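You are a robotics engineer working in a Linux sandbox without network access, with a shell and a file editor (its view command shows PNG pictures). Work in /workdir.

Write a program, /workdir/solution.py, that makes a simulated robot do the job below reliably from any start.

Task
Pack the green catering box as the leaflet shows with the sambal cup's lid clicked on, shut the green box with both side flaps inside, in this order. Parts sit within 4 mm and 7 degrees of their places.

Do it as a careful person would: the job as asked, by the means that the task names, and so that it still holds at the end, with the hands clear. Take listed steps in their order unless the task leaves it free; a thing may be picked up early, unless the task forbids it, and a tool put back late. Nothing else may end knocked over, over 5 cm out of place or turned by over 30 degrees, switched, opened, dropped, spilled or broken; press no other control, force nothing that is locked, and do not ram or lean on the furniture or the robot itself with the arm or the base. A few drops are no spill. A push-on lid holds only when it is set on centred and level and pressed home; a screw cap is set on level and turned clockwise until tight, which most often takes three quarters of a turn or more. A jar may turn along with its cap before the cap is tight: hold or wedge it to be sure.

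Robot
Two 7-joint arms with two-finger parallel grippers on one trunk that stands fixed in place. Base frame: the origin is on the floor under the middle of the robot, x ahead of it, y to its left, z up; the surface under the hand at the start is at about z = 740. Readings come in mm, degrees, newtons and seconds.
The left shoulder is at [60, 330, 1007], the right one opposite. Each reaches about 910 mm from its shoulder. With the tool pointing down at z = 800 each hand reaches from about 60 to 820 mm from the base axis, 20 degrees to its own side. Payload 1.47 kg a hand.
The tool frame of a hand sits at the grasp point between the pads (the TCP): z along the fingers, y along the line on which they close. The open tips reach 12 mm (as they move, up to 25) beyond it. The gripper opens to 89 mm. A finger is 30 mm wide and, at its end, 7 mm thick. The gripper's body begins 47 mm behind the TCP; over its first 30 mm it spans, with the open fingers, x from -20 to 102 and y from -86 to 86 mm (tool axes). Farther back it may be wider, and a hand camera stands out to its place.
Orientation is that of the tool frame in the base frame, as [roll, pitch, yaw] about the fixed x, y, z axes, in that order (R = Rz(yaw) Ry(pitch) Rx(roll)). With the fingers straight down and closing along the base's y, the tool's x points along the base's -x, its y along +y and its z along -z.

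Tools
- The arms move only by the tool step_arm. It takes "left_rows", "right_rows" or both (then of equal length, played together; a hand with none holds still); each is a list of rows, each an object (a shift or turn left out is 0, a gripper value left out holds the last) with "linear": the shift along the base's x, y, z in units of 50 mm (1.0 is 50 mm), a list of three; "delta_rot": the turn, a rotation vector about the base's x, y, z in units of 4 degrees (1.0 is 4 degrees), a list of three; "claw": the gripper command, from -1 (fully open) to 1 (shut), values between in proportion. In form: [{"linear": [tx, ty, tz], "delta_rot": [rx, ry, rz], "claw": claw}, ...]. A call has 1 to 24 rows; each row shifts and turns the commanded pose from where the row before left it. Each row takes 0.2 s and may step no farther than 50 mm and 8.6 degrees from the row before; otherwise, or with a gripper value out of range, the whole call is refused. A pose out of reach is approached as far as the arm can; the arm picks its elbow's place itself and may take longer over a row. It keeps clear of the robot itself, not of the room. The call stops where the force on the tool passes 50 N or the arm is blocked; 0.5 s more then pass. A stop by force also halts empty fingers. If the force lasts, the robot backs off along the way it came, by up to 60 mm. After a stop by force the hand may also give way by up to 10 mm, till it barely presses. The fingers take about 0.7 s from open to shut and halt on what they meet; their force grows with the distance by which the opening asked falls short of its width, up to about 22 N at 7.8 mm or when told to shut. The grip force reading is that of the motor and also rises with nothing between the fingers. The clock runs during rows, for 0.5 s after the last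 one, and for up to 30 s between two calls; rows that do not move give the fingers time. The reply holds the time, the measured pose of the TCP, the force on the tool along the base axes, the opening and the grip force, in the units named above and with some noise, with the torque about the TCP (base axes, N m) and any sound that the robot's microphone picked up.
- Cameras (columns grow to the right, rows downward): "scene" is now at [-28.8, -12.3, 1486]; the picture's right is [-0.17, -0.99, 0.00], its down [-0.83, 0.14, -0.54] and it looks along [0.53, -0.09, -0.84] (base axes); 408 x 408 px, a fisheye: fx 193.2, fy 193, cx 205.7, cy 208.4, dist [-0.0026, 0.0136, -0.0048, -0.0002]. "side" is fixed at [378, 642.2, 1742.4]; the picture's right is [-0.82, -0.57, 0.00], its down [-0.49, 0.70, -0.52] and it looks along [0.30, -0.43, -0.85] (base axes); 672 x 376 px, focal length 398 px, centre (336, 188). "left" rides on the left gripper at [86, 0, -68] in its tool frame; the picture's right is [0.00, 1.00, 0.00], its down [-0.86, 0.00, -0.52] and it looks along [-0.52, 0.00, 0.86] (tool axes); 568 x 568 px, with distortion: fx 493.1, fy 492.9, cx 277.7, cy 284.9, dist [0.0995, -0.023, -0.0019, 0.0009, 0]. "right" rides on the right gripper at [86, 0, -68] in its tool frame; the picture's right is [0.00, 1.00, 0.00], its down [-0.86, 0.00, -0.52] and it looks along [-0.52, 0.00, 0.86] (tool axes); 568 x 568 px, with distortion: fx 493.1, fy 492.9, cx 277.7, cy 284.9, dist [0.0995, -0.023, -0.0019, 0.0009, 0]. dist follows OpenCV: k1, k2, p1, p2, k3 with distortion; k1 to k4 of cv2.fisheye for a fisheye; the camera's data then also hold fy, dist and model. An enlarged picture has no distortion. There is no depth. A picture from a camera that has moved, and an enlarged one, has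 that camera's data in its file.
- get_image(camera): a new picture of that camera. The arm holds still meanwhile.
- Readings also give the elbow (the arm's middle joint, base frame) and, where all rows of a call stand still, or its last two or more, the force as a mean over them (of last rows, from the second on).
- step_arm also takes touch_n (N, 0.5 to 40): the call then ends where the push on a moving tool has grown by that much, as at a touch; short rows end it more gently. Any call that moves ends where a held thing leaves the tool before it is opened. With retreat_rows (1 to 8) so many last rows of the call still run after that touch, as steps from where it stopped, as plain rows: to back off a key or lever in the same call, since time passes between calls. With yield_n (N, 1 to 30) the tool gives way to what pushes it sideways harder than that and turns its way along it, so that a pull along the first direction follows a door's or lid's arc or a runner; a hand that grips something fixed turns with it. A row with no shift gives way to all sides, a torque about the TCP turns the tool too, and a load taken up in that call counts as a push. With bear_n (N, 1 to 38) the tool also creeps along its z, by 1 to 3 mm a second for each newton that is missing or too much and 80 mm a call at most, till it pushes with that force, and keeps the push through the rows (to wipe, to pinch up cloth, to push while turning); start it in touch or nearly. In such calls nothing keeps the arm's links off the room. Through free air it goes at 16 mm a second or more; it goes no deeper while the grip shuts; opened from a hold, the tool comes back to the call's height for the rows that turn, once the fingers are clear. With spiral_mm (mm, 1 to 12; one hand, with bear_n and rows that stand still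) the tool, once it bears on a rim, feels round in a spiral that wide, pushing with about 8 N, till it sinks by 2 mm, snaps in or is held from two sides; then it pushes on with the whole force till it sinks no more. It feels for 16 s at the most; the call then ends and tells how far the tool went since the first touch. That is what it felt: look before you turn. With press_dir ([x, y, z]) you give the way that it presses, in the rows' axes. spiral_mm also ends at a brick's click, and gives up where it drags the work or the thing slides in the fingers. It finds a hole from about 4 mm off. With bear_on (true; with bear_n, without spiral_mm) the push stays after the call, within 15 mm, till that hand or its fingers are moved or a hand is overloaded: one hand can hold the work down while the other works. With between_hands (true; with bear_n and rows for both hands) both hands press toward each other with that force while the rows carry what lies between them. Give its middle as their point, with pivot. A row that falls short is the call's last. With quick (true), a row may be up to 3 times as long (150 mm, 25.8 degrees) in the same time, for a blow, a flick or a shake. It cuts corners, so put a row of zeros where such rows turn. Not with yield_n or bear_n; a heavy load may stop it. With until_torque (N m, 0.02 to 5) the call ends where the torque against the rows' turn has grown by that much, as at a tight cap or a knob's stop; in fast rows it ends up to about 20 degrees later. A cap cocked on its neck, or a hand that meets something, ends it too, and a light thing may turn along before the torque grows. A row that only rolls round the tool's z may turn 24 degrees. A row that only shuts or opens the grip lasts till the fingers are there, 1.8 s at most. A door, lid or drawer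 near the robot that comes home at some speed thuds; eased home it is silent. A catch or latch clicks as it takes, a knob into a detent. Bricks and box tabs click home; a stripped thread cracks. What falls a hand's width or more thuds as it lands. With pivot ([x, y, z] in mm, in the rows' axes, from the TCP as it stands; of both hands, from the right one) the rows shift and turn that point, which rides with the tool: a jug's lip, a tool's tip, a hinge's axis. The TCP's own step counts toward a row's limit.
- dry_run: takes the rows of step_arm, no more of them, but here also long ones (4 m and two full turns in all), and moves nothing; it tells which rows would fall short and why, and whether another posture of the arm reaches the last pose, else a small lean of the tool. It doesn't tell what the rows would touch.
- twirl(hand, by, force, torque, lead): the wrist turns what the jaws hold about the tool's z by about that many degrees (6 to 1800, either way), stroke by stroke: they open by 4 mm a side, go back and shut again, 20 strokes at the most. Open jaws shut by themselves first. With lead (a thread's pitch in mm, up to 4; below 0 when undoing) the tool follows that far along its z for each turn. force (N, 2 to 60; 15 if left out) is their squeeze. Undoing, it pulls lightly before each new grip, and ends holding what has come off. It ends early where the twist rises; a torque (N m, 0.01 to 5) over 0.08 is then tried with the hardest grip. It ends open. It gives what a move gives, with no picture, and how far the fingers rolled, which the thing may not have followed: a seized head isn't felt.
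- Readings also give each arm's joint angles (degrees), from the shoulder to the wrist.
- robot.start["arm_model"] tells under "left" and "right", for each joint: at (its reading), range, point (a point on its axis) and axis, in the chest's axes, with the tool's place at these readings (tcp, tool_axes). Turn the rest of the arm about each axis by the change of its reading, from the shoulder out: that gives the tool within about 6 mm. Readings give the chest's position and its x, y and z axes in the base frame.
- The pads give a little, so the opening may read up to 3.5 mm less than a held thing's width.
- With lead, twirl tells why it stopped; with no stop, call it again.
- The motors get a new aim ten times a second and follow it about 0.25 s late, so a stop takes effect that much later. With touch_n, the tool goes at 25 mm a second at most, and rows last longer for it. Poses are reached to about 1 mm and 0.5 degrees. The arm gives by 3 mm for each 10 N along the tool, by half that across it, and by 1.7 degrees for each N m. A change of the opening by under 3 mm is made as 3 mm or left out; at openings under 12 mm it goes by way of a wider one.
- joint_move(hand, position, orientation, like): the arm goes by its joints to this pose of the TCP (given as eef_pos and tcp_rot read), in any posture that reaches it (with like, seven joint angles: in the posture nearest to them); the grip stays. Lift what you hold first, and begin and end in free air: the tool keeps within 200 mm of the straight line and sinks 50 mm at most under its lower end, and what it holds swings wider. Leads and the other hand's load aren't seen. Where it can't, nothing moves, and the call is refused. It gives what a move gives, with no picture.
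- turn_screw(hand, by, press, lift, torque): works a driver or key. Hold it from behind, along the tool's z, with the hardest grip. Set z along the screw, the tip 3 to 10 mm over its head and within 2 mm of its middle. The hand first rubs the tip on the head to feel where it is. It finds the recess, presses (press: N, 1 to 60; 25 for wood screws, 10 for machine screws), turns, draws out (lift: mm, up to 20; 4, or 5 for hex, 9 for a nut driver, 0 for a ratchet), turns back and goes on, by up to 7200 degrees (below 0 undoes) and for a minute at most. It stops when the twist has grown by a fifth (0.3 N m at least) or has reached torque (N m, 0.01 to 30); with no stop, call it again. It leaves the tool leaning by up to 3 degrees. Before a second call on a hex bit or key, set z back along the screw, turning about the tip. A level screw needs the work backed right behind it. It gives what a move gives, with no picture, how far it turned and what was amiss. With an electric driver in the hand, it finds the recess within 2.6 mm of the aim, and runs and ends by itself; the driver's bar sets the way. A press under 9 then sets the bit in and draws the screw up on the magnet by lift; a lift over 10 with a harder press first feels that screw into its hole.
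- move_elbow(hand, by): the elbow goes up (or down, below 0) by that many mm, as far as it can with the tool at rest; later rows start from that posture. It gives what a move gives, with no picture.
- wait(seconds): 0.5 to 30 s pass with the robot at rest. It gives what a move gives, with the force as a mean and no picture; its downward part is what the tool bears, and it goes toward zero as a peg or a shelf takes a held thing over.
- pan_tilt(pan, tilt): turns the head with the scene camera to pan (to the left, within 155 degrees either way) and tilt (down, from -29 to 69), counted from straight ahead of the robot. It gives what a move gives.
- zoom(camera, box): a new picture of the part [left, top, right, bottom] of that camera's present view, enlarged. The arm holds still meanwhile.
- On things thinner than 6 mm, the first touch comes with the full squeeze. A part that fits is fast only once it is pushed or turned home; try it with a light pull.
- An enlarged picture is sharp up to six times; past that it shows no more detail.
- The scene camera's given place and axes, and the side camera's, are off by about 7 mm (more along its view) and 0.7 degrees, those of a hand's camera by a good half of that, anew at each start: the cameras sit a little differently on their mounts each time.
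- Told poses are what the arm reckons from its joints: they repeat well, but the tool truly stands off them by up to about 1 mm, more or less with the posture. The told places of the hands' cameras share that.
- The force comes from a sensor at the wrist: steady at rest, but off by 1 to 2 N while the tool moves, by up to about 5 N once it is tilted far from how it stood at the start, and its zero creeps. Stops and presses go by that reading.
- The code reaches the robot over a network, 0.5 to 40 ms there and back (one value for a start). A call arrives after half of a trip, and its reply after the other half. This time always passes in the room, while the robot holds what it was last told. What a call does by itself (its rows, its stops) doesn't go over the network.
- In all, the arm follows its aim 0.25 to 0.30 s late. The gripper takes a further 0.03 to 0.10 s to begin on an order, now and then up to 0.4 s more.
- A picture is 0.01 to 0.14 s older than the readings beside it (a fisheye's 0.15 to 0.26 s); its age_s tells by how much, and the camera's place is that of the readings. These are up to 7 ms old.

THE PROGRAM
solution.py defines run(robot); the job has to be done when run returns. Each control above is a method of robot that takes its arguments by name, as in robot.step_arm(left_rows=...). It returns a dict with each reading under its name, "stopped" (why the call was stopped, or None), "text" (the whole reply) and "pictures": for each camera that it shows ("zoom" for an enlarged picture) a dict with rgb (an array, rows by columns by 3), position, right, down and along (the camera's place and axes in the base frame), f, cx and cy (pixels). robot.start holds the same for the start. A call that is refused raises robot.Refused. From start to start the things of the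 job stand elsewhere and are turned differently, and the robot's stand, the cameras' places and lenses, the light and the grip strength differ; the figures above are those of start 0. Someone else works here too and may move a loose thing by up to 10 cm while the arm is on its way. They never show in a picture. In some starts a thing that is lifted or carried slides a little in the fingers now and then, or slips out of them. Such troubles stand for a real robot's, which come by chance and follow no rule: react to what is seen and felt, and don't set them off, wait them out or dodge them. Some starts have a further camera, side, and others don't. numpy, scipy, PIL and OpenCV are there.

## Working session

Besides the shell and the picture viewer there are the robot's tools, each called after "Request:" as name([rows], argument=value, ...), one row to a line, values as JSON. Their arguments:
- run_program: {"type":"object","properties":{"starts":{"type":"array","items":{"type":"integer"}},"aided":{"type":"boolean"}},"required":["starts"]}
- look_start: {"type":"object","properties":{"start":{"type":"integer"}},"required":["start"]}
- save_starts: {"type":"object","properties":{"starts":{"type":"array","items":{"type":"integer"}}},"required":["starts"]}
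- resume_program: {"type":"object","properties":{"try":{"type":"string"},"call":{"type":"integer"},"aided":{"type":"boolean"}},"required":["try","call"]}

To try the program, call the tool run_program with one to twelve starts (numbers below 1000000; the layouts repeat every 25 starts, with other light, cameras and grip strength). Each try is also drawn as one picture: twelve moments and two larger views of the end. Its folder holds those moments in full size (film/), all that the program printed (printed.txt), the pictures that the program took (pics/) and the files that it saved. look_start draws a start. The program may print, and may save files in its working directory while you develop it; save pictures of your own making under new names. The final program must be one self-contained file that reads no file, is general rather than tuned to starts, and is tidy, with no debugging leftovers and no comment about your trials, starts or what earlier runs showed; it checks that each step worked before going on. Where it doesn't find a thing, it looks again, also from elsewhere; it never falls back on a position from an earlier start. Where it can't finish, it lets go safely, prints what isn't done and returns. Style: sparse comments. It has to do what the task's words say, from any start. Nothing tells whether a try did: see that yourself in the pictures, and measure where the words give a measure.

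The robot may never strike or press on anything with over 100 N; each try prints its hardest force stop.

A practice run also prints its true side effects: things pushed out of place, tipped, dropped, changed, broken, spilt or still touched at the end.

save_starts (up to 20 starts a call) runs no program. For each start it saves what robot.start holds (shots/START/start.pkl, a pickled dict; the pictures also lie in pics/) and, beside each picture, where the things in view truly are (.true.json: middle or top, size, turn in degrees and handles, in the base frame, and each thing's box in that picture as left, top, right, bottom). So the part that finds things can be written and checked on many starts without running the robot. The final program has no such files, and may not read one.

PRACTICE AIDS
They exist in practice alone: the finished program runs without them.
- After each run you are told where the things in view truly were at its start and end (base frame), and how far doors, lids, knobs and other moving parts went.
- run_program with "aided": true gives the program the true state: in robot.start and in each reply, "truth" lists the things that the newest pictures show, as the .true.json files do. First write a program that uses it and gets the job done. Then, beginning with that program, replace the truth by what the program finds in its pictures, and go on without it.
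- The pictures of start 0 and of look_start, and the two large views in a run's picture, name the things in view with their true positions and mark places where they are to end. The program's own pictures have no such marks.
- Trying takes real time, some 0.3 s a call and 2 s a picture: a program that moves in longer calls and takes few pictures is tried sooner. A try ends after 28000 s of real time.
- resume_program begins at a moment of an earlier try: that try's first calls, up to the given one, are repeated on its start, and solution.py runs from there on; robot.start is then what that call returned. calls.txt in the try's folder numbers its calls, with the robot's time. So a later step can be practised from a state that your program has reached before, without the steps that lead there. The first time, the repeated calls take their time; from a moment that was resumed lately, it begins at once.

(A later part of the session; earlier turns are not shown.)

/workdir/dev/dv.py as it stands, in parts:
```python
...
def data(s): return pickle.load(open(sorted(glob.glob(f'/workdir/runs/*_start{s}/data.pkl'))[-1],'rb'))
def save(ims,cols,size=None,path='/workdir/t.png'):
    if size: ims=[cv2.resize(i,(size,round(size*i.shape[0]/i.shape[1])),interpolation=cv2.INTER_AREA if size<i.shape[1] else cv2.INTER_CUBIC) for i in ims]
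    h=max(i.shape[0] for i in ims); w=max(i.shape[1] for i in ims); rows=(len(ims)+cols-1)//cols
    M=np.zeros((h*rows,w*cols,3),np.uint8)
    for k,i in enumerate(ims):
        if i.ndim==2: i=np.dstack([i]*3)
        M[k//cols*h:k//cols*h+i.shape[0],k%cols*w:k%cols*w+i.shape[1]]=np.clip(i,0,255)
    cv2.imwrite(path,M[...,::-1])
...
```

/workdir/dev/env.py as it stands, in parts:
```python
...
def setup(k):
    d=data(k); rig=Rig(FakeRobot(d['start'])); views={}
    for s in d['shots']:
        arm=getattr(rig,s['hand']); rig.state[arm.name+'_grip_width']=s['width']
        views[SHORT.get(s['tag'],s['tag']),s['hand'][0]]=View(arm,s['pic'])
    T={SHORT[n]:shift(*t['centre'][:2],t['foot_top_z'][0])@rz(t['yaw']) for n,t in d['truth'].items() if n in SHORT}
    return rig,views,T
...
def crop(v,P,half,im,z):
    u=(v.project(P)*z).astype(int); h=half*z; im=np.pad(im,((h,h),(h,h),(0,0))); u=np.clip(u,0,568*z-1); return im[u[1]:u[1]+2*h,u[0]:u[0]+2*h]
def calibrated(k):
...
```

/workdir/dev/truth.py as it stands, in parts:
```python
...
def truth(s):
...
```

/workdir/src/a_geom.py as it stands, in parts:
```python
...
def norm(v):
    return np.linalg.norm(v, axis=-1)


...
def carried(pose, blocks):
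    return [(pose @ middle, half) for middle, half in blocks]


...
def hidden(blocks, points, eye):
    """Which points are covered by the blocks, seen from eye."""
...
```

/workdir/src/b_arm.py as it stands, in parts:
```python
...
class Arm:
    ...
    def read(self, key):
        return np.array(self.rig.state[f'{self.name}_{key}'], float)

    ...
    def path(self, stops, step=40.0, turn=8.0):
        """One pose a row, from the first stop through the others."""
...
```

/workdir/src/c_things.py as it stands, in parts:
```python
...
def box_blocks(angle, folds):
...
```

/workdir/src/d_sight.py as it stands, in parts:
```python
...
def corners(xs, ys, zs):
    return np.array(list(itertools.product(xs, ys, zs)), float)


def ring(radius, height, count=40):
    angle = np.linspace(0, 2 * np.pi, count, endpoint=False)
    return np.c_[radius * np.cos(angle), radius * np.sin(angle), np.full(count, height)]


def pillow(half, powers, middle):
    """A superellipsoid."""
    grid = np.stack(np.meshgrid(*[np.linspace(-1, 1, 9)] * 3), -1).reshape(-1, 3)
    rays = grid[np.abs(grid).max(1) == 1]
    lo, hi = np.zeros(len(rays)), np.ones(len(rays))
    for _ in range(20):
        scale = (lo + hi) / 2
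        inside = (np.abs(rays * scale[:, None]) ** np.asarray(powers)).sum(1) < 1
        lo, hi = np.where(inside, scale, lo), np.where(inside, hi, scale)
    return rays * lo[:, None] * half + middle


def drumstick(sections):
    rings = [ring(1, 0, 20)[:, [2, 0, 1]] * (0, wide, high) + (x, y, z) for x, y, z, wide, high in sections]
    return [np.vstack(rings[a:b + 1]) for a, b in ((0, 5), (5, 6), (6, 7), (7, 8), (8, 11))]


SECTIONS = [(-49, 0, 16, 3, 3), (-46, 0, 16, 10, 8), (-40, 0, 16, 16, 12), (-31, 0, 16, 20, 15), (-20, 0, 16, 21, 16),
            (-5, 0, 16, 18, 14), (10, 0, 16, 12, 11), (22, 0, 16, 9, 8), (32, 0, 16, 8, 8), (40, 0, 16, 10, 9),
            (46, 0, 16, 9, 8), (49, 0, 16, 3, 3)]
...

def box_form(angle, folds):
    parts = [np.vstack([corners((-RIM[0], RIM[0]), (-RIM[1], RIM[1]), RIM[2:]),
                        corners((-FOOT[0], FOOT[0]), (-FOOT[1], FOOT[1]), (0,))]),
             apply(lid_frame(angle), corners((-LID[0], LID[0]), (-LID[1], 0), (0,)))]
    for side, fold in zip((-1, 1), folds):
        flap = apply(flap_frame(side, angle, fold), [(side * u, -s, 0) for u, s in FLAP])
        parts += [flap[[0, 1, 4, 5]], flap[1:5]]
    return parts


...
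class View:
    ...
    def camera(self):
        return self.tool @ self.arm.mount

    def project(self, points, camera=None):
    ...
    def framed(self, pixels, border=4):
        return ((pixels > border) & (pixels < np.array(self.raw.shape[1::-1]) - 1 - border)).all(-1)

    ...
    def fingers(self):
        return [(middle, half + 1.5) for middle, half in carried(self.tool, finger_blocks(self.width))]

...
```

```bash
cd /workdir; cat dev/dv.py dev/truth.py dev/collect.py; cat dev/plan_test.py; ls dev data runs; cat summ.txt | head -80
```

```text
import pickle,glob,numpy as np,cv2
np.set_printoptions(precision=1, suppress=True, linewidth=200)
def data(s): return pickle.load(open(sorted(glob.glob(f'/workdir/runs/*_start{s}/data.pkl'))[-1],'rb'))
def save(ims,cols,size=None,path='/workdir/t.png'):
    if size: ims=[cv2.resize(i,(size,round(size*i.shape[0]/i.shape[1])),interpolation=cv2.INTER_AREA if size<i.shape[1] else cv2.INTER_CUBIC) for i in ims]
    h=max(i.shape[0] for i in ims); w=max(i.shape[1] for i in ims); rows=(len(ims)+cols-1)//cols
    M=np.zeros((h*rows,w*cols,3),np.uint8)
    for k,i in enumerate(ims):
        if i.ndim==2: i=np.dstack([i]*3)
        M[k//cols*h:k//cols*h+i.shape[0],k%cols*w:k%cols*w+i.shape[1]]=np.clip(i,0,255)
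    cv2.imwrite(path,M[...,::-1])
SHORT={'green catering box':'box','divided liner':'liner','paper rice parcel':'rice','fried drumstick':'drumstick','sambal cup':'cup','sambal cup lid':'cap','fried tofu':'tofu','fried tempeh':'tempeh','baby cucumber':'cucumber'}
import json,pickle,numpy as np
def truth(s):
    T={}
    for c in ['scene','right','left','side']:
        try: j=json.load(open(f'/workdir/shots/{s}/pics/000_{c}.true.json'))
        except: continue
        for t in j['things']:
            n=t['name']
            if n=='shallow steel dish': n+=str(int(t['size'][0]))
            T[n]=t
    return T
SHORT={'green catering box':'box','divided liner':'liner','paper rice parcel':'rice','fried drumstick':'drum','sambal cup':'cup','sambal cup lid':'cap','fried tofu':'tofu','fried tempeh':'tempeh','baby cucumber':'cuke'}


def run(robot):
    import pickle
    rig = Rig(robot); L, R = rig.arms
    shots = []; T = {}
    def note(tr):
        for t in tr or []:
            n = t['name']
            if n == 'shallow steel dish': n += str(int(t['size'][0]))
            T[n] = t
    note(robot.start.get('truth'))
    def snap(arm, tag):
        r = rig.call('get_image', camera=arm.name); note(r.get('truth'))
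        shots.append(dict(tag=tag, hand=arm.name, pic=r['pictures'][arm.name], width=arm.width, pose=arm.pose, truth=dict(T), q=arm.read('joint angles')))
    def go(arm, *poses):
        ok = arm.solve(poses[-1])[1][0]
        if not ok: print('unreachable', arm.name, poses[-1][:3, 3]); return False
        s = arm.move(*poses, step=48)
        if s: print(arm.name, s[:100])
        return True
    def park(arm): return shift(330, arm.side * 400, 1080) @ downward(0, 10)
    for a in rig.arms: a.swing(viewpoint([420, a.side * 250, TABLE], 500, 0))
    for a in rig.arms: snap(a, 'survey0')
    rig.play({a: a.path([a.pose, viewpoint([690, a.side * 260, TABLE], 480, 0, 5)], 48) for a in rig.arms})
    for a in rig.arms: snap(a, 'survey1')
    rig.play({L: L.path([L.pose, viewpoint([450, 0, TABLE], 500, -30)], 48), R: R.path([R.pose, park(R)], 48)})
    snap(L, 'survey2')
    c = T['green catering box']['centre']; az = L.azimuth(c); c = [c[0], c[1], TABLE + 60]
    for k, (h, sl) in enumerate([(-75, -15), (75, -15)]):
        go(L, viewpoint(c, 380, az + h, sl)) and snap(L, f'cal{k}')
    def top(arm, n, D=330):
        c = T[n]['centre']; c = [c[0], c[1], TABLE + 15]
        for sl in (0, 10, 20):
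            P = viewpoint(c, D, arm.azimuth(c), sl)
            if arm.solve(P)[1][0]: break
        go(arm, P) and snap(arm, n)
    top(L, 'paper rice parcel'); top(L, 'fried drumstick')
    if T['divided liner']['centre'][1] > 0: top(L, 'divided liner', 350)
    rig.play({R: R.path([R.pose, viewpoint([720, 0, TABLE], 480, 25, 5)], 48), L: L.path([L.pose, park(L)], 48)})
    snap(R, 'survey3')
    c = T['green catering box']['centre']; az = R.azimuth(c); c = [c[0], c[1], TABLE + 60]
    for k, (h, sl) in enumerate([(75, -15), (-75, -15)]):
        go(R, viewpoint(c, 380, az + h, sl)) and snap(R, f'cal{k}')
    for n in ('sambal cup', 'sambal cup lid', 'fried tofu'): top(R, n)
    if T['divided liner']['centre'][1] <= 0: top(R, 'divided liner', 350)
    start = {k: v for k, v in robot.start.items() if k != 'pictures'}
    start['pictures'] = {h: robot.start['pictures'][h] for h in ('left', 'right')}
    pickle.dump(dict(shots=shots, truth=T, start=start), open('data.pkl', 'wb'))
    print('time', rig.state['time'], len(shots))
import sys,time; sys.path.insert(0,'/workdir/dev')
from truth import truth
from dv import SHORT
import pickle
exec(''.join(open(f'/workdir/src/{n}.py').read() for n in ('a_geom','b_arm','c_things')))
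np.set_printoptions(precision=1, suppress=True, linewidth=200)
sc=Scene(); sc.at['box']=shift(440,0,TABLE)@rz(-90)
for n in ('liner','drumstick','rice','cup','cap','tofu','tempeh','cucumber'):
    T=sc.target(n); w,ap,sq,rel,drop=GRIP[n]; out=[]
    for c,G in grasps(n):
        P=shift(z=drop)@T@G
        cl=clearance(carried(P,hand_blocks(rel)),sc.obstacles())
        x=G[:3,0]; z=G[:3,2]
        out.append(f"{round(bearing(G[:3,1])+90)%360}/{np.degrees(np.arcsin(x[2])):.0f}:{cl:.1f}")
    print(n,' '.join(out)); sc.at[n]=T
b=sc.at['box']; sc.at={'box':b}
print([round(clearance(carried(b@G,hand_blocks(1)[2:5]+hand_blocks(1)[7:]),sc.obstacles()),1) for c,G in grasps('box')])
print([ (G[:3,2].round(2)) for c,G in grasps('box')][::7])
t=time.time()
for i in range(100): clearance(carried(P,hand_blocks(rel)),sc.obstacles())
print(time.time()-t)
data:
cal0.npy
cal1.npy
cal10.npy
cal14.npy
cal15.npy
cal17.npy
cal18.npy
cal2.npy
cal4.npy
cal5.npy
cal8.npy

dev:
cal1.py
cal2.py
cal3.py
cam.py
collect.py
dv.py
e1.py
e2.py
e3.py
e4.py
e4lib.py
env.py
kin.py
lib0.py
plan_test.py
shape.py
truth.py

runs:
003_start0
004_start0
005_start7
006_start7
007_start7
008_start7
009_start7
010_start7
011_start10
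012_start3
013_start3
014_start7
015_start7
016_start1
016_start14
016_start4
017_start0
017_start10
017_start15
017_start17
017_start18
017_start2
017_start5
017_start8
== 0 ['scene', 'right', 'left', 'side'] [402.9, 227.8, 1075.5] [374.3, -114.4, 1098.6] [-9.6, 57.2] [-0.2, 0.1, 1007.0]
    green catering box [452.0, 110.0, 769.0] [212.0, 139.0, 57.0] -27.0 [740.0, 797.0]
    divided liner [453.0, 334.0, 753.0] [176.0, 120.0, 26.0] 92.0 [740.0, 766.0]
    paper rice parcel [698.0, 314.0, 764.0] [54.0, 75.0, 40.0] -96.0 [744.0, 784.0]
    baby cucumber [607.0, -250.0, 756.0] [55.0, 26.0, 25.0] -17.0 [744.0, 769.0]
    fried drumstick [686.0, 204.0, 760.0] [98.0, 42.0, 32.0] -88.0 [744.0, 776.0]
    sambal cup [609.0, -98.0, 755.0] [40.0, 40.0, 30.0] -180.0 [740.0, 770.0]
    fried tofu [599.0, -314.0, 758.0] [27.0, 56.0, 29.0] -102.0 [744.0, 773.0]
    fried tempeh [591.0, -377.0, 760.0] [21.0, 57.0, 32.0] -93.0 [744.0, 776.0]
    sambal cup lid [810.0, 30.0, 745.0] [45.0, 45.0, 10.0] 100.0 [740.0, 750.0]
    lid side flap [381.0, 241.0, 856.0] [393.0, 217.0, 797.0] [0.12, 0.22, 0.97] -0.0 [101.0, 0.0] [[356.0, 249.0, 839.0]]
    box lid [491.0, 186.0, 865.0] [393.0, 217.0, 797.0] [0.89, -0.46, 0.0] -8.1 [97.0, 0.0] [[499.0, 202.0, 932.0]]
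    lid side flap [600.0, 128.0, 856.0] [585.0, 147.0, 894.0] [-0.12, -0.22, -0.97] -0.0 [101.0, 0.0] [[621.0, 112.0, 839.0]]
    shallow steel dish [691.0, 249.0, 746.0] [250.0, 130.0, 12.0] -96.0 [740.0, 752.0]
== 1 ['scene', 'right', 'left', 'side'] [409.4, 216.4, 1024.1] [451.3, -102.9, 1037.5] [8.0, 44.2] [-0.0, -0.1, 1006.9]
    green catering box [616.0, 5.0, 769.0] [212.0, 139.0, 57.0] 97.0 [740.0, 797.0]
    divided liner [415.0, 288.0, 753.0] [176.0, 120.0, 26.0] -171.0 [740.0, 766.0]
    paper rice parcel [703.0, 417.0, 764.0] [54.0, 75.0, 40.0] -83.0 [744.0, 784.0]
    baby cucumber [684.0, -200.0, 756.0] [55.0, 26.0, 25.0] -32.0 [744.0, 769.0]
    fried drumstick [717.0, 308.0, 760.0] [98.0, 42.0, 32.0] -75.0 [744.0, 776.0]
    sambal cup [772.0, 139.0, 755.0] [40.0, 40.0, 30.0] 128.0 [740.0, 770.0]
    fried tofu [659.0, -260.0, 758.0] [27.0, 56.0, 29.0] -117.0 [744.0, 773.0]
    fried tempeh [635.0, -319.0, 760.0] [21.0, 57.0, 32.0] -108.0 [744.0, 776.0]
    sambal cup lid [509.0, -171.0, 745.0] [45.0, 45.0, 10.0] -100.0 [740.0, 750.0]
    lid side flap [548.0, -128.0, 856.0] [560.0, -105.0, 797.0] [-0.25, -0.03, 0.97] -0.0 [101.0, 0.0] [[555.0, -153.0, 839.0]]
    box lid [530.0, -7.0, 865.0] [560.0, -105.0, 797.0] [-0.13, 0.99, 0.0] -8.1 [97.0, 0.0] [[512.0, -9.0, 932.0]]
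    lid side flap [516.0, 116.0, 856.0] [509.0, 93.0, 894.0] [0.25, 0.03, -0.97] -0.0 [101.0, 0.0] [[517.0, 142.0, 839.0]]
    shallow steel dish [659.0, -260.0, 746.0] [230.0, 120.0, 12.0] -112.0 [740.0, 752.0]
    shallow steel dish [711.0, 353.0, 746.0] [250.0, 130.0, 12.0] -83.0 [740.0, 752.0]
== 2 ['scene', 'right', 'left', 'side'] [406.8, 220.5, 1041.0] [384.8, -71.9, 1093.8] [6.4, 50.9] [-0.0, -0.1, 1007.0]
    green catering box [413.0, 93.0, 769.0] [212.0, 139.0, 57.0] 41.0 [740.0, 797.0]
    divided liner [543.0, 384.0, 753.0] [176.0, 120.0, 26.0] -62.0 [740.0, 766.0]
    paper rice parcel [736.0, 353.0, 764.0] [54.0, 75.0, 40.0] -91.0 [744.0, 784.0]
    baby cucumber [648.0, -221.0, 756.0] [55.0, 26.0, 25.0] -17.0 [744.0, 769.0]
    fried drumstick [735.0, 243.0, 760.0] [98.0, 42.0, 32.0] -83.0 [744.0, 776.0]
    sambal cup [537.0, -82.0, 755.0] [40.0, 40.0, 30.0] 150.0 [740.0, 770.0]
    fried tofu [640.0, -285.0, 758.0] [27.0, 56.0, 29.0] -102.0 [744.0, 773.0]
    fried tempeh [633.0, -348.0, 760.0] [21.0, 57.0, 32.0] -93.0 [744.0, 776.0]
    sambal cup lid [636.0, 93.0, 745.0] [45.0, 45.0, 10.0] -65.0 [740.0, 750.0]
    lid side flap [451.0, 237.0, 856.0] [428.0, 231.0, 894.0] [0.16, -0.19, -0.97] -0.0 [101.0, 0.0] [[474.0, 251.0, 839.0]]
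    box lid [357.0, 158.0, 865.0] [291.0, 79.0, 797.0] [0.76, 0.65, 0.0] -8.1 [97.0, 0.0] [[345.0, 172.0, 932.0]]
    lid side flap [265.0, 77.0, 856.0] [291.0, 79.0, 797.0] [-0.16, 0.19, 0.97] -0.0 [101.0, 0.0] [[248.0, 56.0, 839.0]]
    shallow steel dish [735.0, 288.0, 746.0] [250.0, 130.0, 12.0] -91.0 [740.0, 752.0]
== 3 ['scene', 'right', 'left', 'side'] [416.8, 201.5, 1092.6] [376.9, -107.7, 1094.3] [-7.7, 59.1] [0.0, -0.1, 1006.8]
    green catering box [506.0, 7.0, 769.0] [212.0, 139.0, 57.0] 111.0 [740.0, 797.0]
    divided liner [439.0, 311.0, 753.0] [176.0, 120.0, 26.0] 115.0 [740.0, 766.0]
    paper rice parcel [726.0, 358.0, 764.0] [54.0, 75.0, 40.0] -106.0 [744.0, 784.0]
    baby cucumber [679.0, -246.0, 756.0] [55.0, 26.0, 25.0] 12.0 [744.0, 769.0]
    fried drumstick [696.0, 252.0, 760.0] [98.0, 42.0, 32.0] -98.0 [744.0, 776.0]
    sambal cup [438.0, -223.0, 755.0] [40.0, 40.0, 30.0] -96.0 [740.0, 770.0]
    fried tofu [703.0, -306.0, 758.0] [27.0, 56.0, 29.0] -73.0 [744.0, 773.0]
    fried tempeh [727.0, -364.0, 760.0] [21.0, 57.0, 32.0] -64.0 [744.0, 776.0]
    sambal cup lid [505.0, -176.0, 745.0] [45.0, 45.0, 10.0] -8.0 [740.0, 750.0]
    box lid [426.0, -24.0, 865.0] [478.0, -112.0, 797.0] [-0.36, 0.93, 0.0] -8.1 [97.0, 0.0] [[409.0, -30.0, 932.0]]
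    lid side flap [472.0, -138.0, 856.0] [478.0, -112.0, 797.0] [-0.24, -0.09, 0.97] -0.0 [101.0, 0.0] [[485.0, -160.0, 839.0]]
    lid side flap [384.0, 92.0, 856.0] [382.0, 68.0, 894.0] [0.24, 0.09, -0.97] -0.0 [101.0, 0.0] [[379.0, 118.0, 839.0]]
== 4 ['scene', 'right', 'left', 'side'] [357.8, 158.2, 1101.0] [430.0, -171.3, 1056.9] [15.4, 47.5] [0.1, -0.0, 1006.9]
    green catering box [490.0, -71.0, 769.0] [212.0, 139.0, 57.0] -44.0 [740.0, 797.0]
    divided liner [809.0, -7.0, 753.0] [176.0, 120.0, 26.0] 105.0 [740.0, 766.0]
    paper rice parcel [576.0, 343.0, 764.0] [54.0, 75.0, 40.0] -66.0 [744.0, 784.0]
    baby cucumber [775.0, -210.0, 756.0] [55.0, 26.0, 25.0] -15.0 [744.0, 769.0]
    fried drumstick [620.0, 242.0, 760.0] [98.0, 42.0, 32.0] -58.0 [744.0, 776.0]
    sambal cup [660.0, 23.0, 755.0] [40.0, 40.0, 30.0] -137.0 [740.0, 770.0]
    fried tofu [770.0, -274.0, 758.0] [27.0, 56.0, 29.0] -100.0 [744.0, 773.0]
    fried tempeh [764.0, -337.0, 760.0] [21.0, 57.0, 32.0] -91.0 [744.0, 776.0]
    sambal cup lid [648.0, -335.0, 745.0] [45.0, 45.0, 10.0] -144.0 [740.0, 750.0]
    lid side flap [461.0, 76.0, 856.0] [466.0, 50.0, 797.0] [0.18, 0.18, 0.97] -0.0 [101.0, 0.0] [[439.0, 91.0, 839.0]]
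    box lid [550.0, -9.0, 865.0] [466.0, 50.0, 797.0] [0.71, -0.7, 0.0] -8.1 [97.0, 0.0] [[563.0, 4.0, 932.0]]
    lid side flap [637.0, -96.0, 856.0] [628.0, -74.0, 894.0] [-0.18, -0.18, -0.97] -0.0 [101.0, 0.0] [[652.0, -118.0, 839.0]]
== 5 ['scene', 'right', 'left', 'side'] [421.0, 192.3, 1063.7] [444.4, -128.0, 1025.5] [-11.8, 60.8] [0.0, -0.0, 1007.0]
    green catering box [720.0, 20.0, 769.0] [212.0, 139.0, 57.0] 70.0 [740.0, 797.0]
    divided liner [444.0, 131.0, 753.0] [176.0, 120.0, 26.0] -143.0 [740.0, 766.0]
    paper rice parcel [728.0, 373.0, 764.0] [54.0, 75.0, 40.0] -89.0 [744.0, 784.0]
    baby cucumber [706.0, -190.0, 756.0] [55.0, 26.0, 25.0] -10.0 [744.0, 769.0]
    fried drumstick [731.0, 263.0, 760.0] [98.0, 42.0, 32.0] -81.0 [744.0, 776.0]
    sambal cup [645.0, -469.0, 755.0] [40.0, 40.0, 30.0] -64.0 [740.0, 770.0]
    fried tofu [706.0, -255.0, 758.0] [27.0, 56.0, 29.0] -95.0 [744.0, 773.0]
    fried tempeh [706.0, -318.0, 760.0] [21.0, 57.0, 32.0] -86.0 [744.0, 776.0]
    sambal cup lid [470.0, -226.0, 745.0] [45.0, 45.0, 10.0] -62.0 [740.0, 750.0]
    lid side flap [599.0, -67.0, 856.0] [621.0, -52.0, 797.0] [-0.24, 0.09, 0.97] -0.0 [101.0, 0.0] [[594.0, -93.0, 839.0]]
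```

View /workdir/start0/pics/000_scene.png

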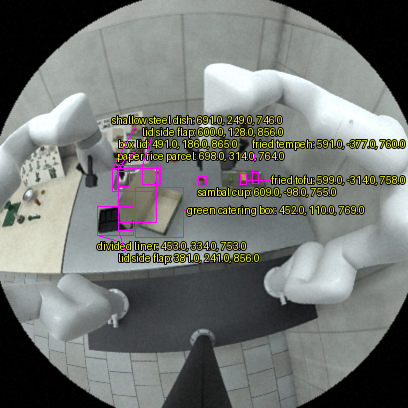

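```bash
cd /workdir; cat > dev/v1.py <<'E'
exec(open('/workdir/dev/env.py').read())
k=int(sys.argv[1])
rig,V,T=setup(k)
print(list(V))
save([np.asarray(v.picture['rgb']) for key,v in V.items() if key[0].startswith('sur')],3,500)
E
python3 dev/v1.py 4
```

```text
[('survey0', 'l'), ('survey0', 'r'), ('survey1', 'l'), ('survey1', 'r'), ('survey2', 'l'), ('cal0', 'l'), ('cal1', 'l'), ('rice', 'l'), ('drumstick', 'l'), ('survey3', 'r'), ('cal0', 'r'), ('cal1', 'r'), ('cup', 'r'), ('cap', 'r'), ('tofu', 'r'), ('liner', 'r')]
```

View /workdir/t.png

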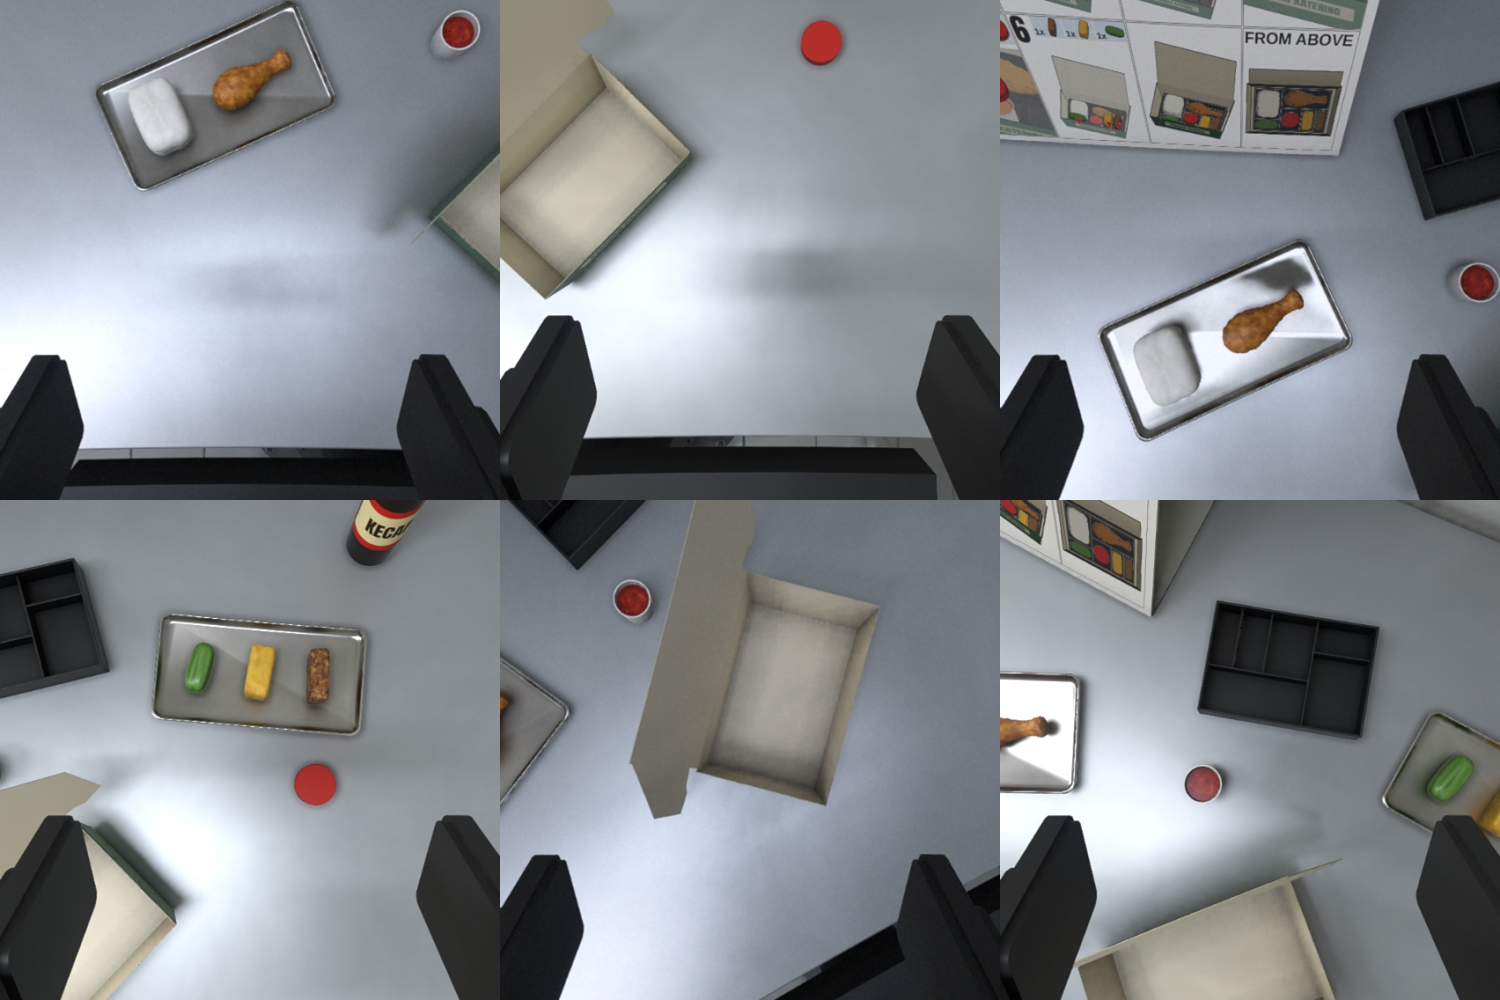

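```bash
cd /workdir; cat > dev/lay.py <<'E'
import sys; sys.path.insert(0,'/workdir/dev')
from truth import truth
from dv import *
import json
names=set()
for s in range(25):
    T=truth(s); names|=set(T)
    f=lambda n:(str([int(v) for v in T[n]['centre'][:2]])+f"{T[n].get('yaw',0):.0f}").replace(' ','') if n in T else '-'
    print(s,*[f(n) for n in T if n in ('sambal cup','sambal cup lid','paper rice parcel','fried tempeh','green catering box','divided liner') or 'leaf' in n or 'bott' in n])
print(names)
for k in (0,1,2,4,5,8,10,14,15,17,18):
    T=data(k)['truth']
    print(k,[(n,t['centre'],t['size'],t['yaw']) for n,t in T.items() if 'leaf' in n or 'bott' in n or 'kecap' in n.lower()])
print(list(T))
E
python3 dev/lay.py
```

```text
0 [452,110]-27 [453,334]92 [698,314]-96 [609,-98]-180 [591,-377]-93 [810,30]100
1 [616,5]97 [415,288]-171 [703,417]-83 [772,139]128 [635,-319]-108 [509,-171]-100
2 [413,93]41 [543,384]-62 [736,353]-91 [537,-82]150 [633,-348]-93 [636,93]-65
3 [506,7]111 [439,311]115 [726,358]-106 [438,-223]-96 [727,-364]-64 [505,-176]-8
4 [490,-71]-44 [809,-7]105 [576,343]-66 [660,23]-137 [764,-337]-91 [648,-335]-144
5 [720,20]70 [444,131]-143 [728,373]-89 [645,-469]-64 [706,-318]-86 [470,-226]-62
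6 [519,-57]148 [445,223]88 [723,285]-113 [523,-250]-126 [660,-461]-92 [710,-141]2
7 [572,22]-91 [423,340]-163 [718,375]-89 [488,-226]-159 [754,-233]-101 [581,-344]122
8 [566,-8]174 [543,246]154 [749,313]-92 [546,-393]-9 [782,-329]-81 [843,-90]128
9 [513,-25]26 [457,224]-152 [727,370]-88 [769,-41]76 [648,-335]-89 [471,-265]83
10 [661,-78]95 [422,-104]33 [618,313]-62 [500,-404]-94 [735,-438]-67 [522,-243]-11
11 [560,6]-16 [484,232]-105 [735,320]-81 [452,-209]15 [780,-348]-81 [774,-18]-177
12 [618,-30]84 [477,332]107 [734,330]-87 [461,-220]50 [806,-374]-70 [595,-367]-163
13 [449,11]-10 [460,241]-102 [690,282]-103 [463,-155]-16 [667,-313]-58 [833,-93]7
14 [585,-90]122 [439,261]-87 [707,258]-92 [606,-360]69 [802,-330]-118 [431,-312]150
15 [494,-38]-119 [518,256]32 [730,398]-87 [368,-259]60 [865,-184]-66 [502,-385]175
16 [647,53]124 [393,182]58 [710,406]-107 [647,-406]141 [706,-268]-86 [566,-226]-168
17 [392,-38]171 [424,204]-125 [705,269]-103 [654,-86]-58 [785,-345]-48 [506,-320]-144
18 [492,-158]-38 [755,-47]169 [652,316]-79 [583,-383]115 [813,-342]-94 [455,-324]-120
19 [477,37]48 [442,410]127 [721,366]-83 [724,127]-161 [796,-149]-79 [488,-196]-22
20 [504,-25]33 [492,235]120 [720,388]-93 [703,-12]127 [771,-334]-69 [572,-237]168
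21 [515,53]12 [425,328]134 [706,358]-101 [473,-127]-158 [646,-320]-90 [788,-87]-73
22 [551,-87]23 [512,119]-20 [722,272]-85 [434,-311]-46 [795,-412]-62 [599,-251]-68
23 [417,98]-111 [459,361]3 [730,368]-95 [797,-142]-89 [607,-201]-85 [401,-198]141
24 [500,120]-163 [553,425]-94 [740,405]-98 [644,-20]-107 [642,-256]-104 [798,-308]-151
{'divided liner', 'box lid', 'green catering box', 'baby cucumber', 'fried tofu', 'lid side flap', 'fried drumstick', 'sambal cup', 'sambal cup lid', 'paper rice parcel', 'fried tempeh', 'shallow steel dish250', 'shallow steel dish230'}
0 [('leaflet', [903.0, 385.0, 873.0], [420.0, 193.0, 265.0], -90.0), ('sweet soy bottle', [921.0, -400.0, 829.0], [54.0, 54.0, 178.0], -90.0)]
1 [('sweet soy bottle', [921.0, -350.0, 829.0], [54.0, 54.0, 178.0], -90.0), ('leaflet', [910.0, 440.0, 873.0], [420.0, 193.0, 265.0], -88.0)]
2 [('leaflet', [921.0, 369.0, 873.0], [420.0, 193.0, 265.0], -88.0), ('sweet soy bottle', [921.0, -400.0, 829.0], [54.0, 54.0, 178.0], -90.0)]
4 [('leaflet', [910.0, 361.0, 873.0], [420.0, 193.0, 265.0], -93.0), ('sweet soy bottle', [921.0, -400.0, 829.0], [54.0, 54.0, 178.0], -90.0)]
5 [('leaflet', [926.0, 377.0, 873.0], [420.0, 193.0, 265.0], -90.0), ('sweet soy bottle', [921.0, -400.0, 829.0], [54.0, 54.0, 178.0], -90.0)]
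8 [('leaflet', [960.0, 302.0, 873.0], [420.0, 193.0, 265.0], -86.0), ('sweet soy bottle', [971.0, -450.0, 829.0], [54.0, 54.0, 178.0], -90.0)]
10 [('leaflet', [905.0, 254.0, 873.0], [420.0, 193.0, 265.0], -84.0), ('sweet soy bottle', [921.0, -500.0, 829.0], [54.0, 54.0, 178.0], -90.0)]
14 [('leaflet', [906.0, 237.0, 873.0], [420.0, 193.0, 265.0], -92.0), ('sweet soy bottle', [921.0, -500.0, 829.0], [54.0, 54.0, 178.0], -90.0)]
15 [('leaflet', [920.0, 378.0, 873.0], [420.0, 193.0, 265.0], -90.0), ('sweet soy bottle', [921.0, -400.0, 829.0], [54.0, 54.0, 178.0], -90.0)]
17 [('leaflet', [920.0, 336.0, 873.0], [420.0, 193.0, 265.0], -90.0), ('sweet soy bottle', [921.0, -450.0, 829.0], [54.0, 54.0, 178.0], -90.0)]
18 [('leaflet', [895.0, 262.0, 873.0], [420.0, 193.0, 265.0], -93.0), ('sweet soy bottle', [921.0, -500.0, 829.0], [54.0, 54.0, 178.0], -90.0)]
['green catering box', 'divided liner', 'paper rice parcel', 'baby cucumber', 'fried drumstick', 'sambal cup', 'fried tofu', 'fried tempeh', 'sambal cup lid', 'box lid', 'lid side flap', 'shallow steel dish250', 'shallow steel dish230', 'leaflet', 'sweet soy bottle']
```

```bash
cd /workdir; python3 - <<'E'
import re
p='/workdir/src/d_sight.py'; s=open(p).read()
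a=s.index('SECTIONS = [(-49'); b=s.index('def box_form')
s=s[:a]+'''SECTIONS = [(-48.7, 15.3, 2.7, 2.8), (-46, 15.2, 10, 8), (-40, 15, 16, 12), (-31, 14.7, 19.2, 14.4),
            (-20, 14.3, 20.8, 15.9), (-5, 13.8, 17.3, 13.4), (10, 12.5, 11.8, 10.8), (22, 11.1, 8.6, 7.7),
            (32, 9.9, 8.4, 8.3), (40, 9, 11.4, 10.1), (46, 8.2, 9.4, 8.3), (48.2, 7.9, 3, 3)]
FORMS = {'liner': [corners((-87.7, 87.7), (-59.8, 59.8), (0, 25.5))],
         'rice': [pillow((27.1, 37.4, 19.1), (4.1, 4.6, 4.5))],
         'tofu': [pillow((13.1, 27.5, 14.2), (7.1, 7.4, 5.6))],
         'tempeh': [pillow((10.2, 27.7, 16.1), (7.9, 8.8, 7.5))],
         'cucumber': [pillow((27, 12.5, 12.5), (3, 3, 3))],
         'drumstick': drumstick(SECTIONS),
         'cup': [np.vstack([ring(20.3, 29.8), ring(17.8, 0)])],
         'cap': [np.vstack([ring(21.7, 0), ring(22.3, 9.3)])]}


'''+s[b:]
s=s.replace("def pillow(half, powers, middle):","def pillow(half, powers):").replace("* half + middle","* half + (0, 0, half[2])")
s=s.replace("+ (x, y, z) for x, y, z, wide, high in sections","+ (x, 0, z) for x, z, wide, high in sections")
open(p,'w').write(s)
E
cat dev/shape.py | head -40
cat > dev/v2.py <<'E'
exec(open('/workdir/dev/env.py').read())
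ims=[]
for k in (0,1,2,4):
    rig,V,T=calibrated(k)
    vs=[v for key,v in V.items() if v.framed(v.project(T['cup'][:3,3]),40) and not hidden(v.fingers()+carried(T['box'],box_blocks(105,[0,0])),T['cup'][None,:3,3],v.camera[:3,3])[0]]
    vs=sorted(vs,key=lambda v:norm(v.camera[:3,3]-T['cup'][:3,3]))[:5]
    for v in vs+vs[:5-len(vs)]:
        im=cv2.resize(np.asarray(v.picture['rgb']),None,fx=3,fy=3,interpolation=cv2.INTER_CUBIC)
        ims.append(crop(v,T['cup'][:3,3]+(0,0,18),48,im,3))
save(ims,5)
E
python3 dev/v2.py
```

```text
exec(open('/workdir/dev/env.py').read())
P0={'rice':(27,37.5,20,4,4,4),'tofu':(13.5,28,14.5,7,9,7),'tempeh':(10.5,28.5,16,7,9,7),'cucumber':(27.5,13,12.5,3,2,2)}
D={k:calibrated(k) for k in STARTS}; ims=[]
for n in ('rice','tofu','tempeh','cucumber','cap','cup','drumstick'):
    if n in P0:
        p=P0[n]; form=lambda s:[pillow(np.array(p[:3])+s[:3],np.array(p[3:])*np.exp(s[3:6]/4),(0,0,p[2]+s[2]))]; ns=6
    elif n=='cap': form=lambda s:[np.vstack([ring(22.5+s[0],0),ring(22.5+s[1],10+s[2])])]; ns=3
    elif n=='cup': form=lambda s:[np.vstack([ring(18+s[0],0),ring(20+s[1],30+s[2])])]; ns=3
    else:
        def form(s):
            S=np.array(SECTIONS,float); S[:,3]+=s[:12]; S[:,4]+=s[:12]*0.8; S[:,1]+=s[12:24]; S[:,2]+=np.interp(S[:,0],[-49,0,49],s[24:27]); S[0,0]+=s[27]; S[-1,0]+=s[28]; return drumstick(S)
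        ns=29
    keys=list(D); terms=[]
    for j,k in enumerate(keys):
        rig,V,T=D[k]; sc=Scene(); sc.at=T
        for key,v in V.items():
            uv=v.project(T[n][:3,3])
            if not v.framed(uv,25): continue
            terms.append((v,n,v.fingers()+sc.blocks(n),j,T[n]))
    cache={}
    def F(s):
        b=s.tobytes()
        if b not in cache: cache[b]=form(s)
        return cache[b]
    tt=[(v,t,c,lambda x,v=v,j=j,Tn=Tn:(v.camera,[apply(Tn@shift(x[ns+3*j],x[ns+3*j+1])@rz(x[ns+3*j+2]),q) for q in F(x[:ns])])) for v,t,c,j,Tn in terms]
    x,q,m=adjust(tt,np.zeros(ns+3*len(keys)),[2]*ns+[.7,.7,.7]*len(keys),[6,4,3,3])
    pose=x[ns:].reshape(-1,3); print(n,len(tt),'q %.2f'%q,'shape',x[:ns],'pose mean',pose.mean(0),'sd',pose.std(0))
    if n in P0: print('   ',np.array(p[:3])+x[:3],np.array(p[3:])*np.exp(x[3:6]/4))
    if n=='drumstick':
        s=x; S=np.array(SECTIONS,float); S[:,3]+=s[:12]; S[:,4]+=s[:12]*0.8; S[:,1]+=s[12:24]; S[:,2]+=np.interp(S[:,0],[-49,0,49],s[24:27]); S[0,0]+=s[27]; S[-1,0]+=s[28]; print([tuple(r) for r in S.round(1).tolist()])
    near=sorted(tt,key=lambda t:norm(t[3](x)[1][0][0]-t[0].camera[:3,3]))
    for t in (near[0],near[3],near[14],near[20]):
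        parts=t[3](x)[1]; h=85 if n=='drumstick' else 65
        ims.append(crop(t[0],np.vstack(parts).mean(0),h,draw(t[0],parts,z=3,cover=t[2]),3))
save(ims,8,195)
```

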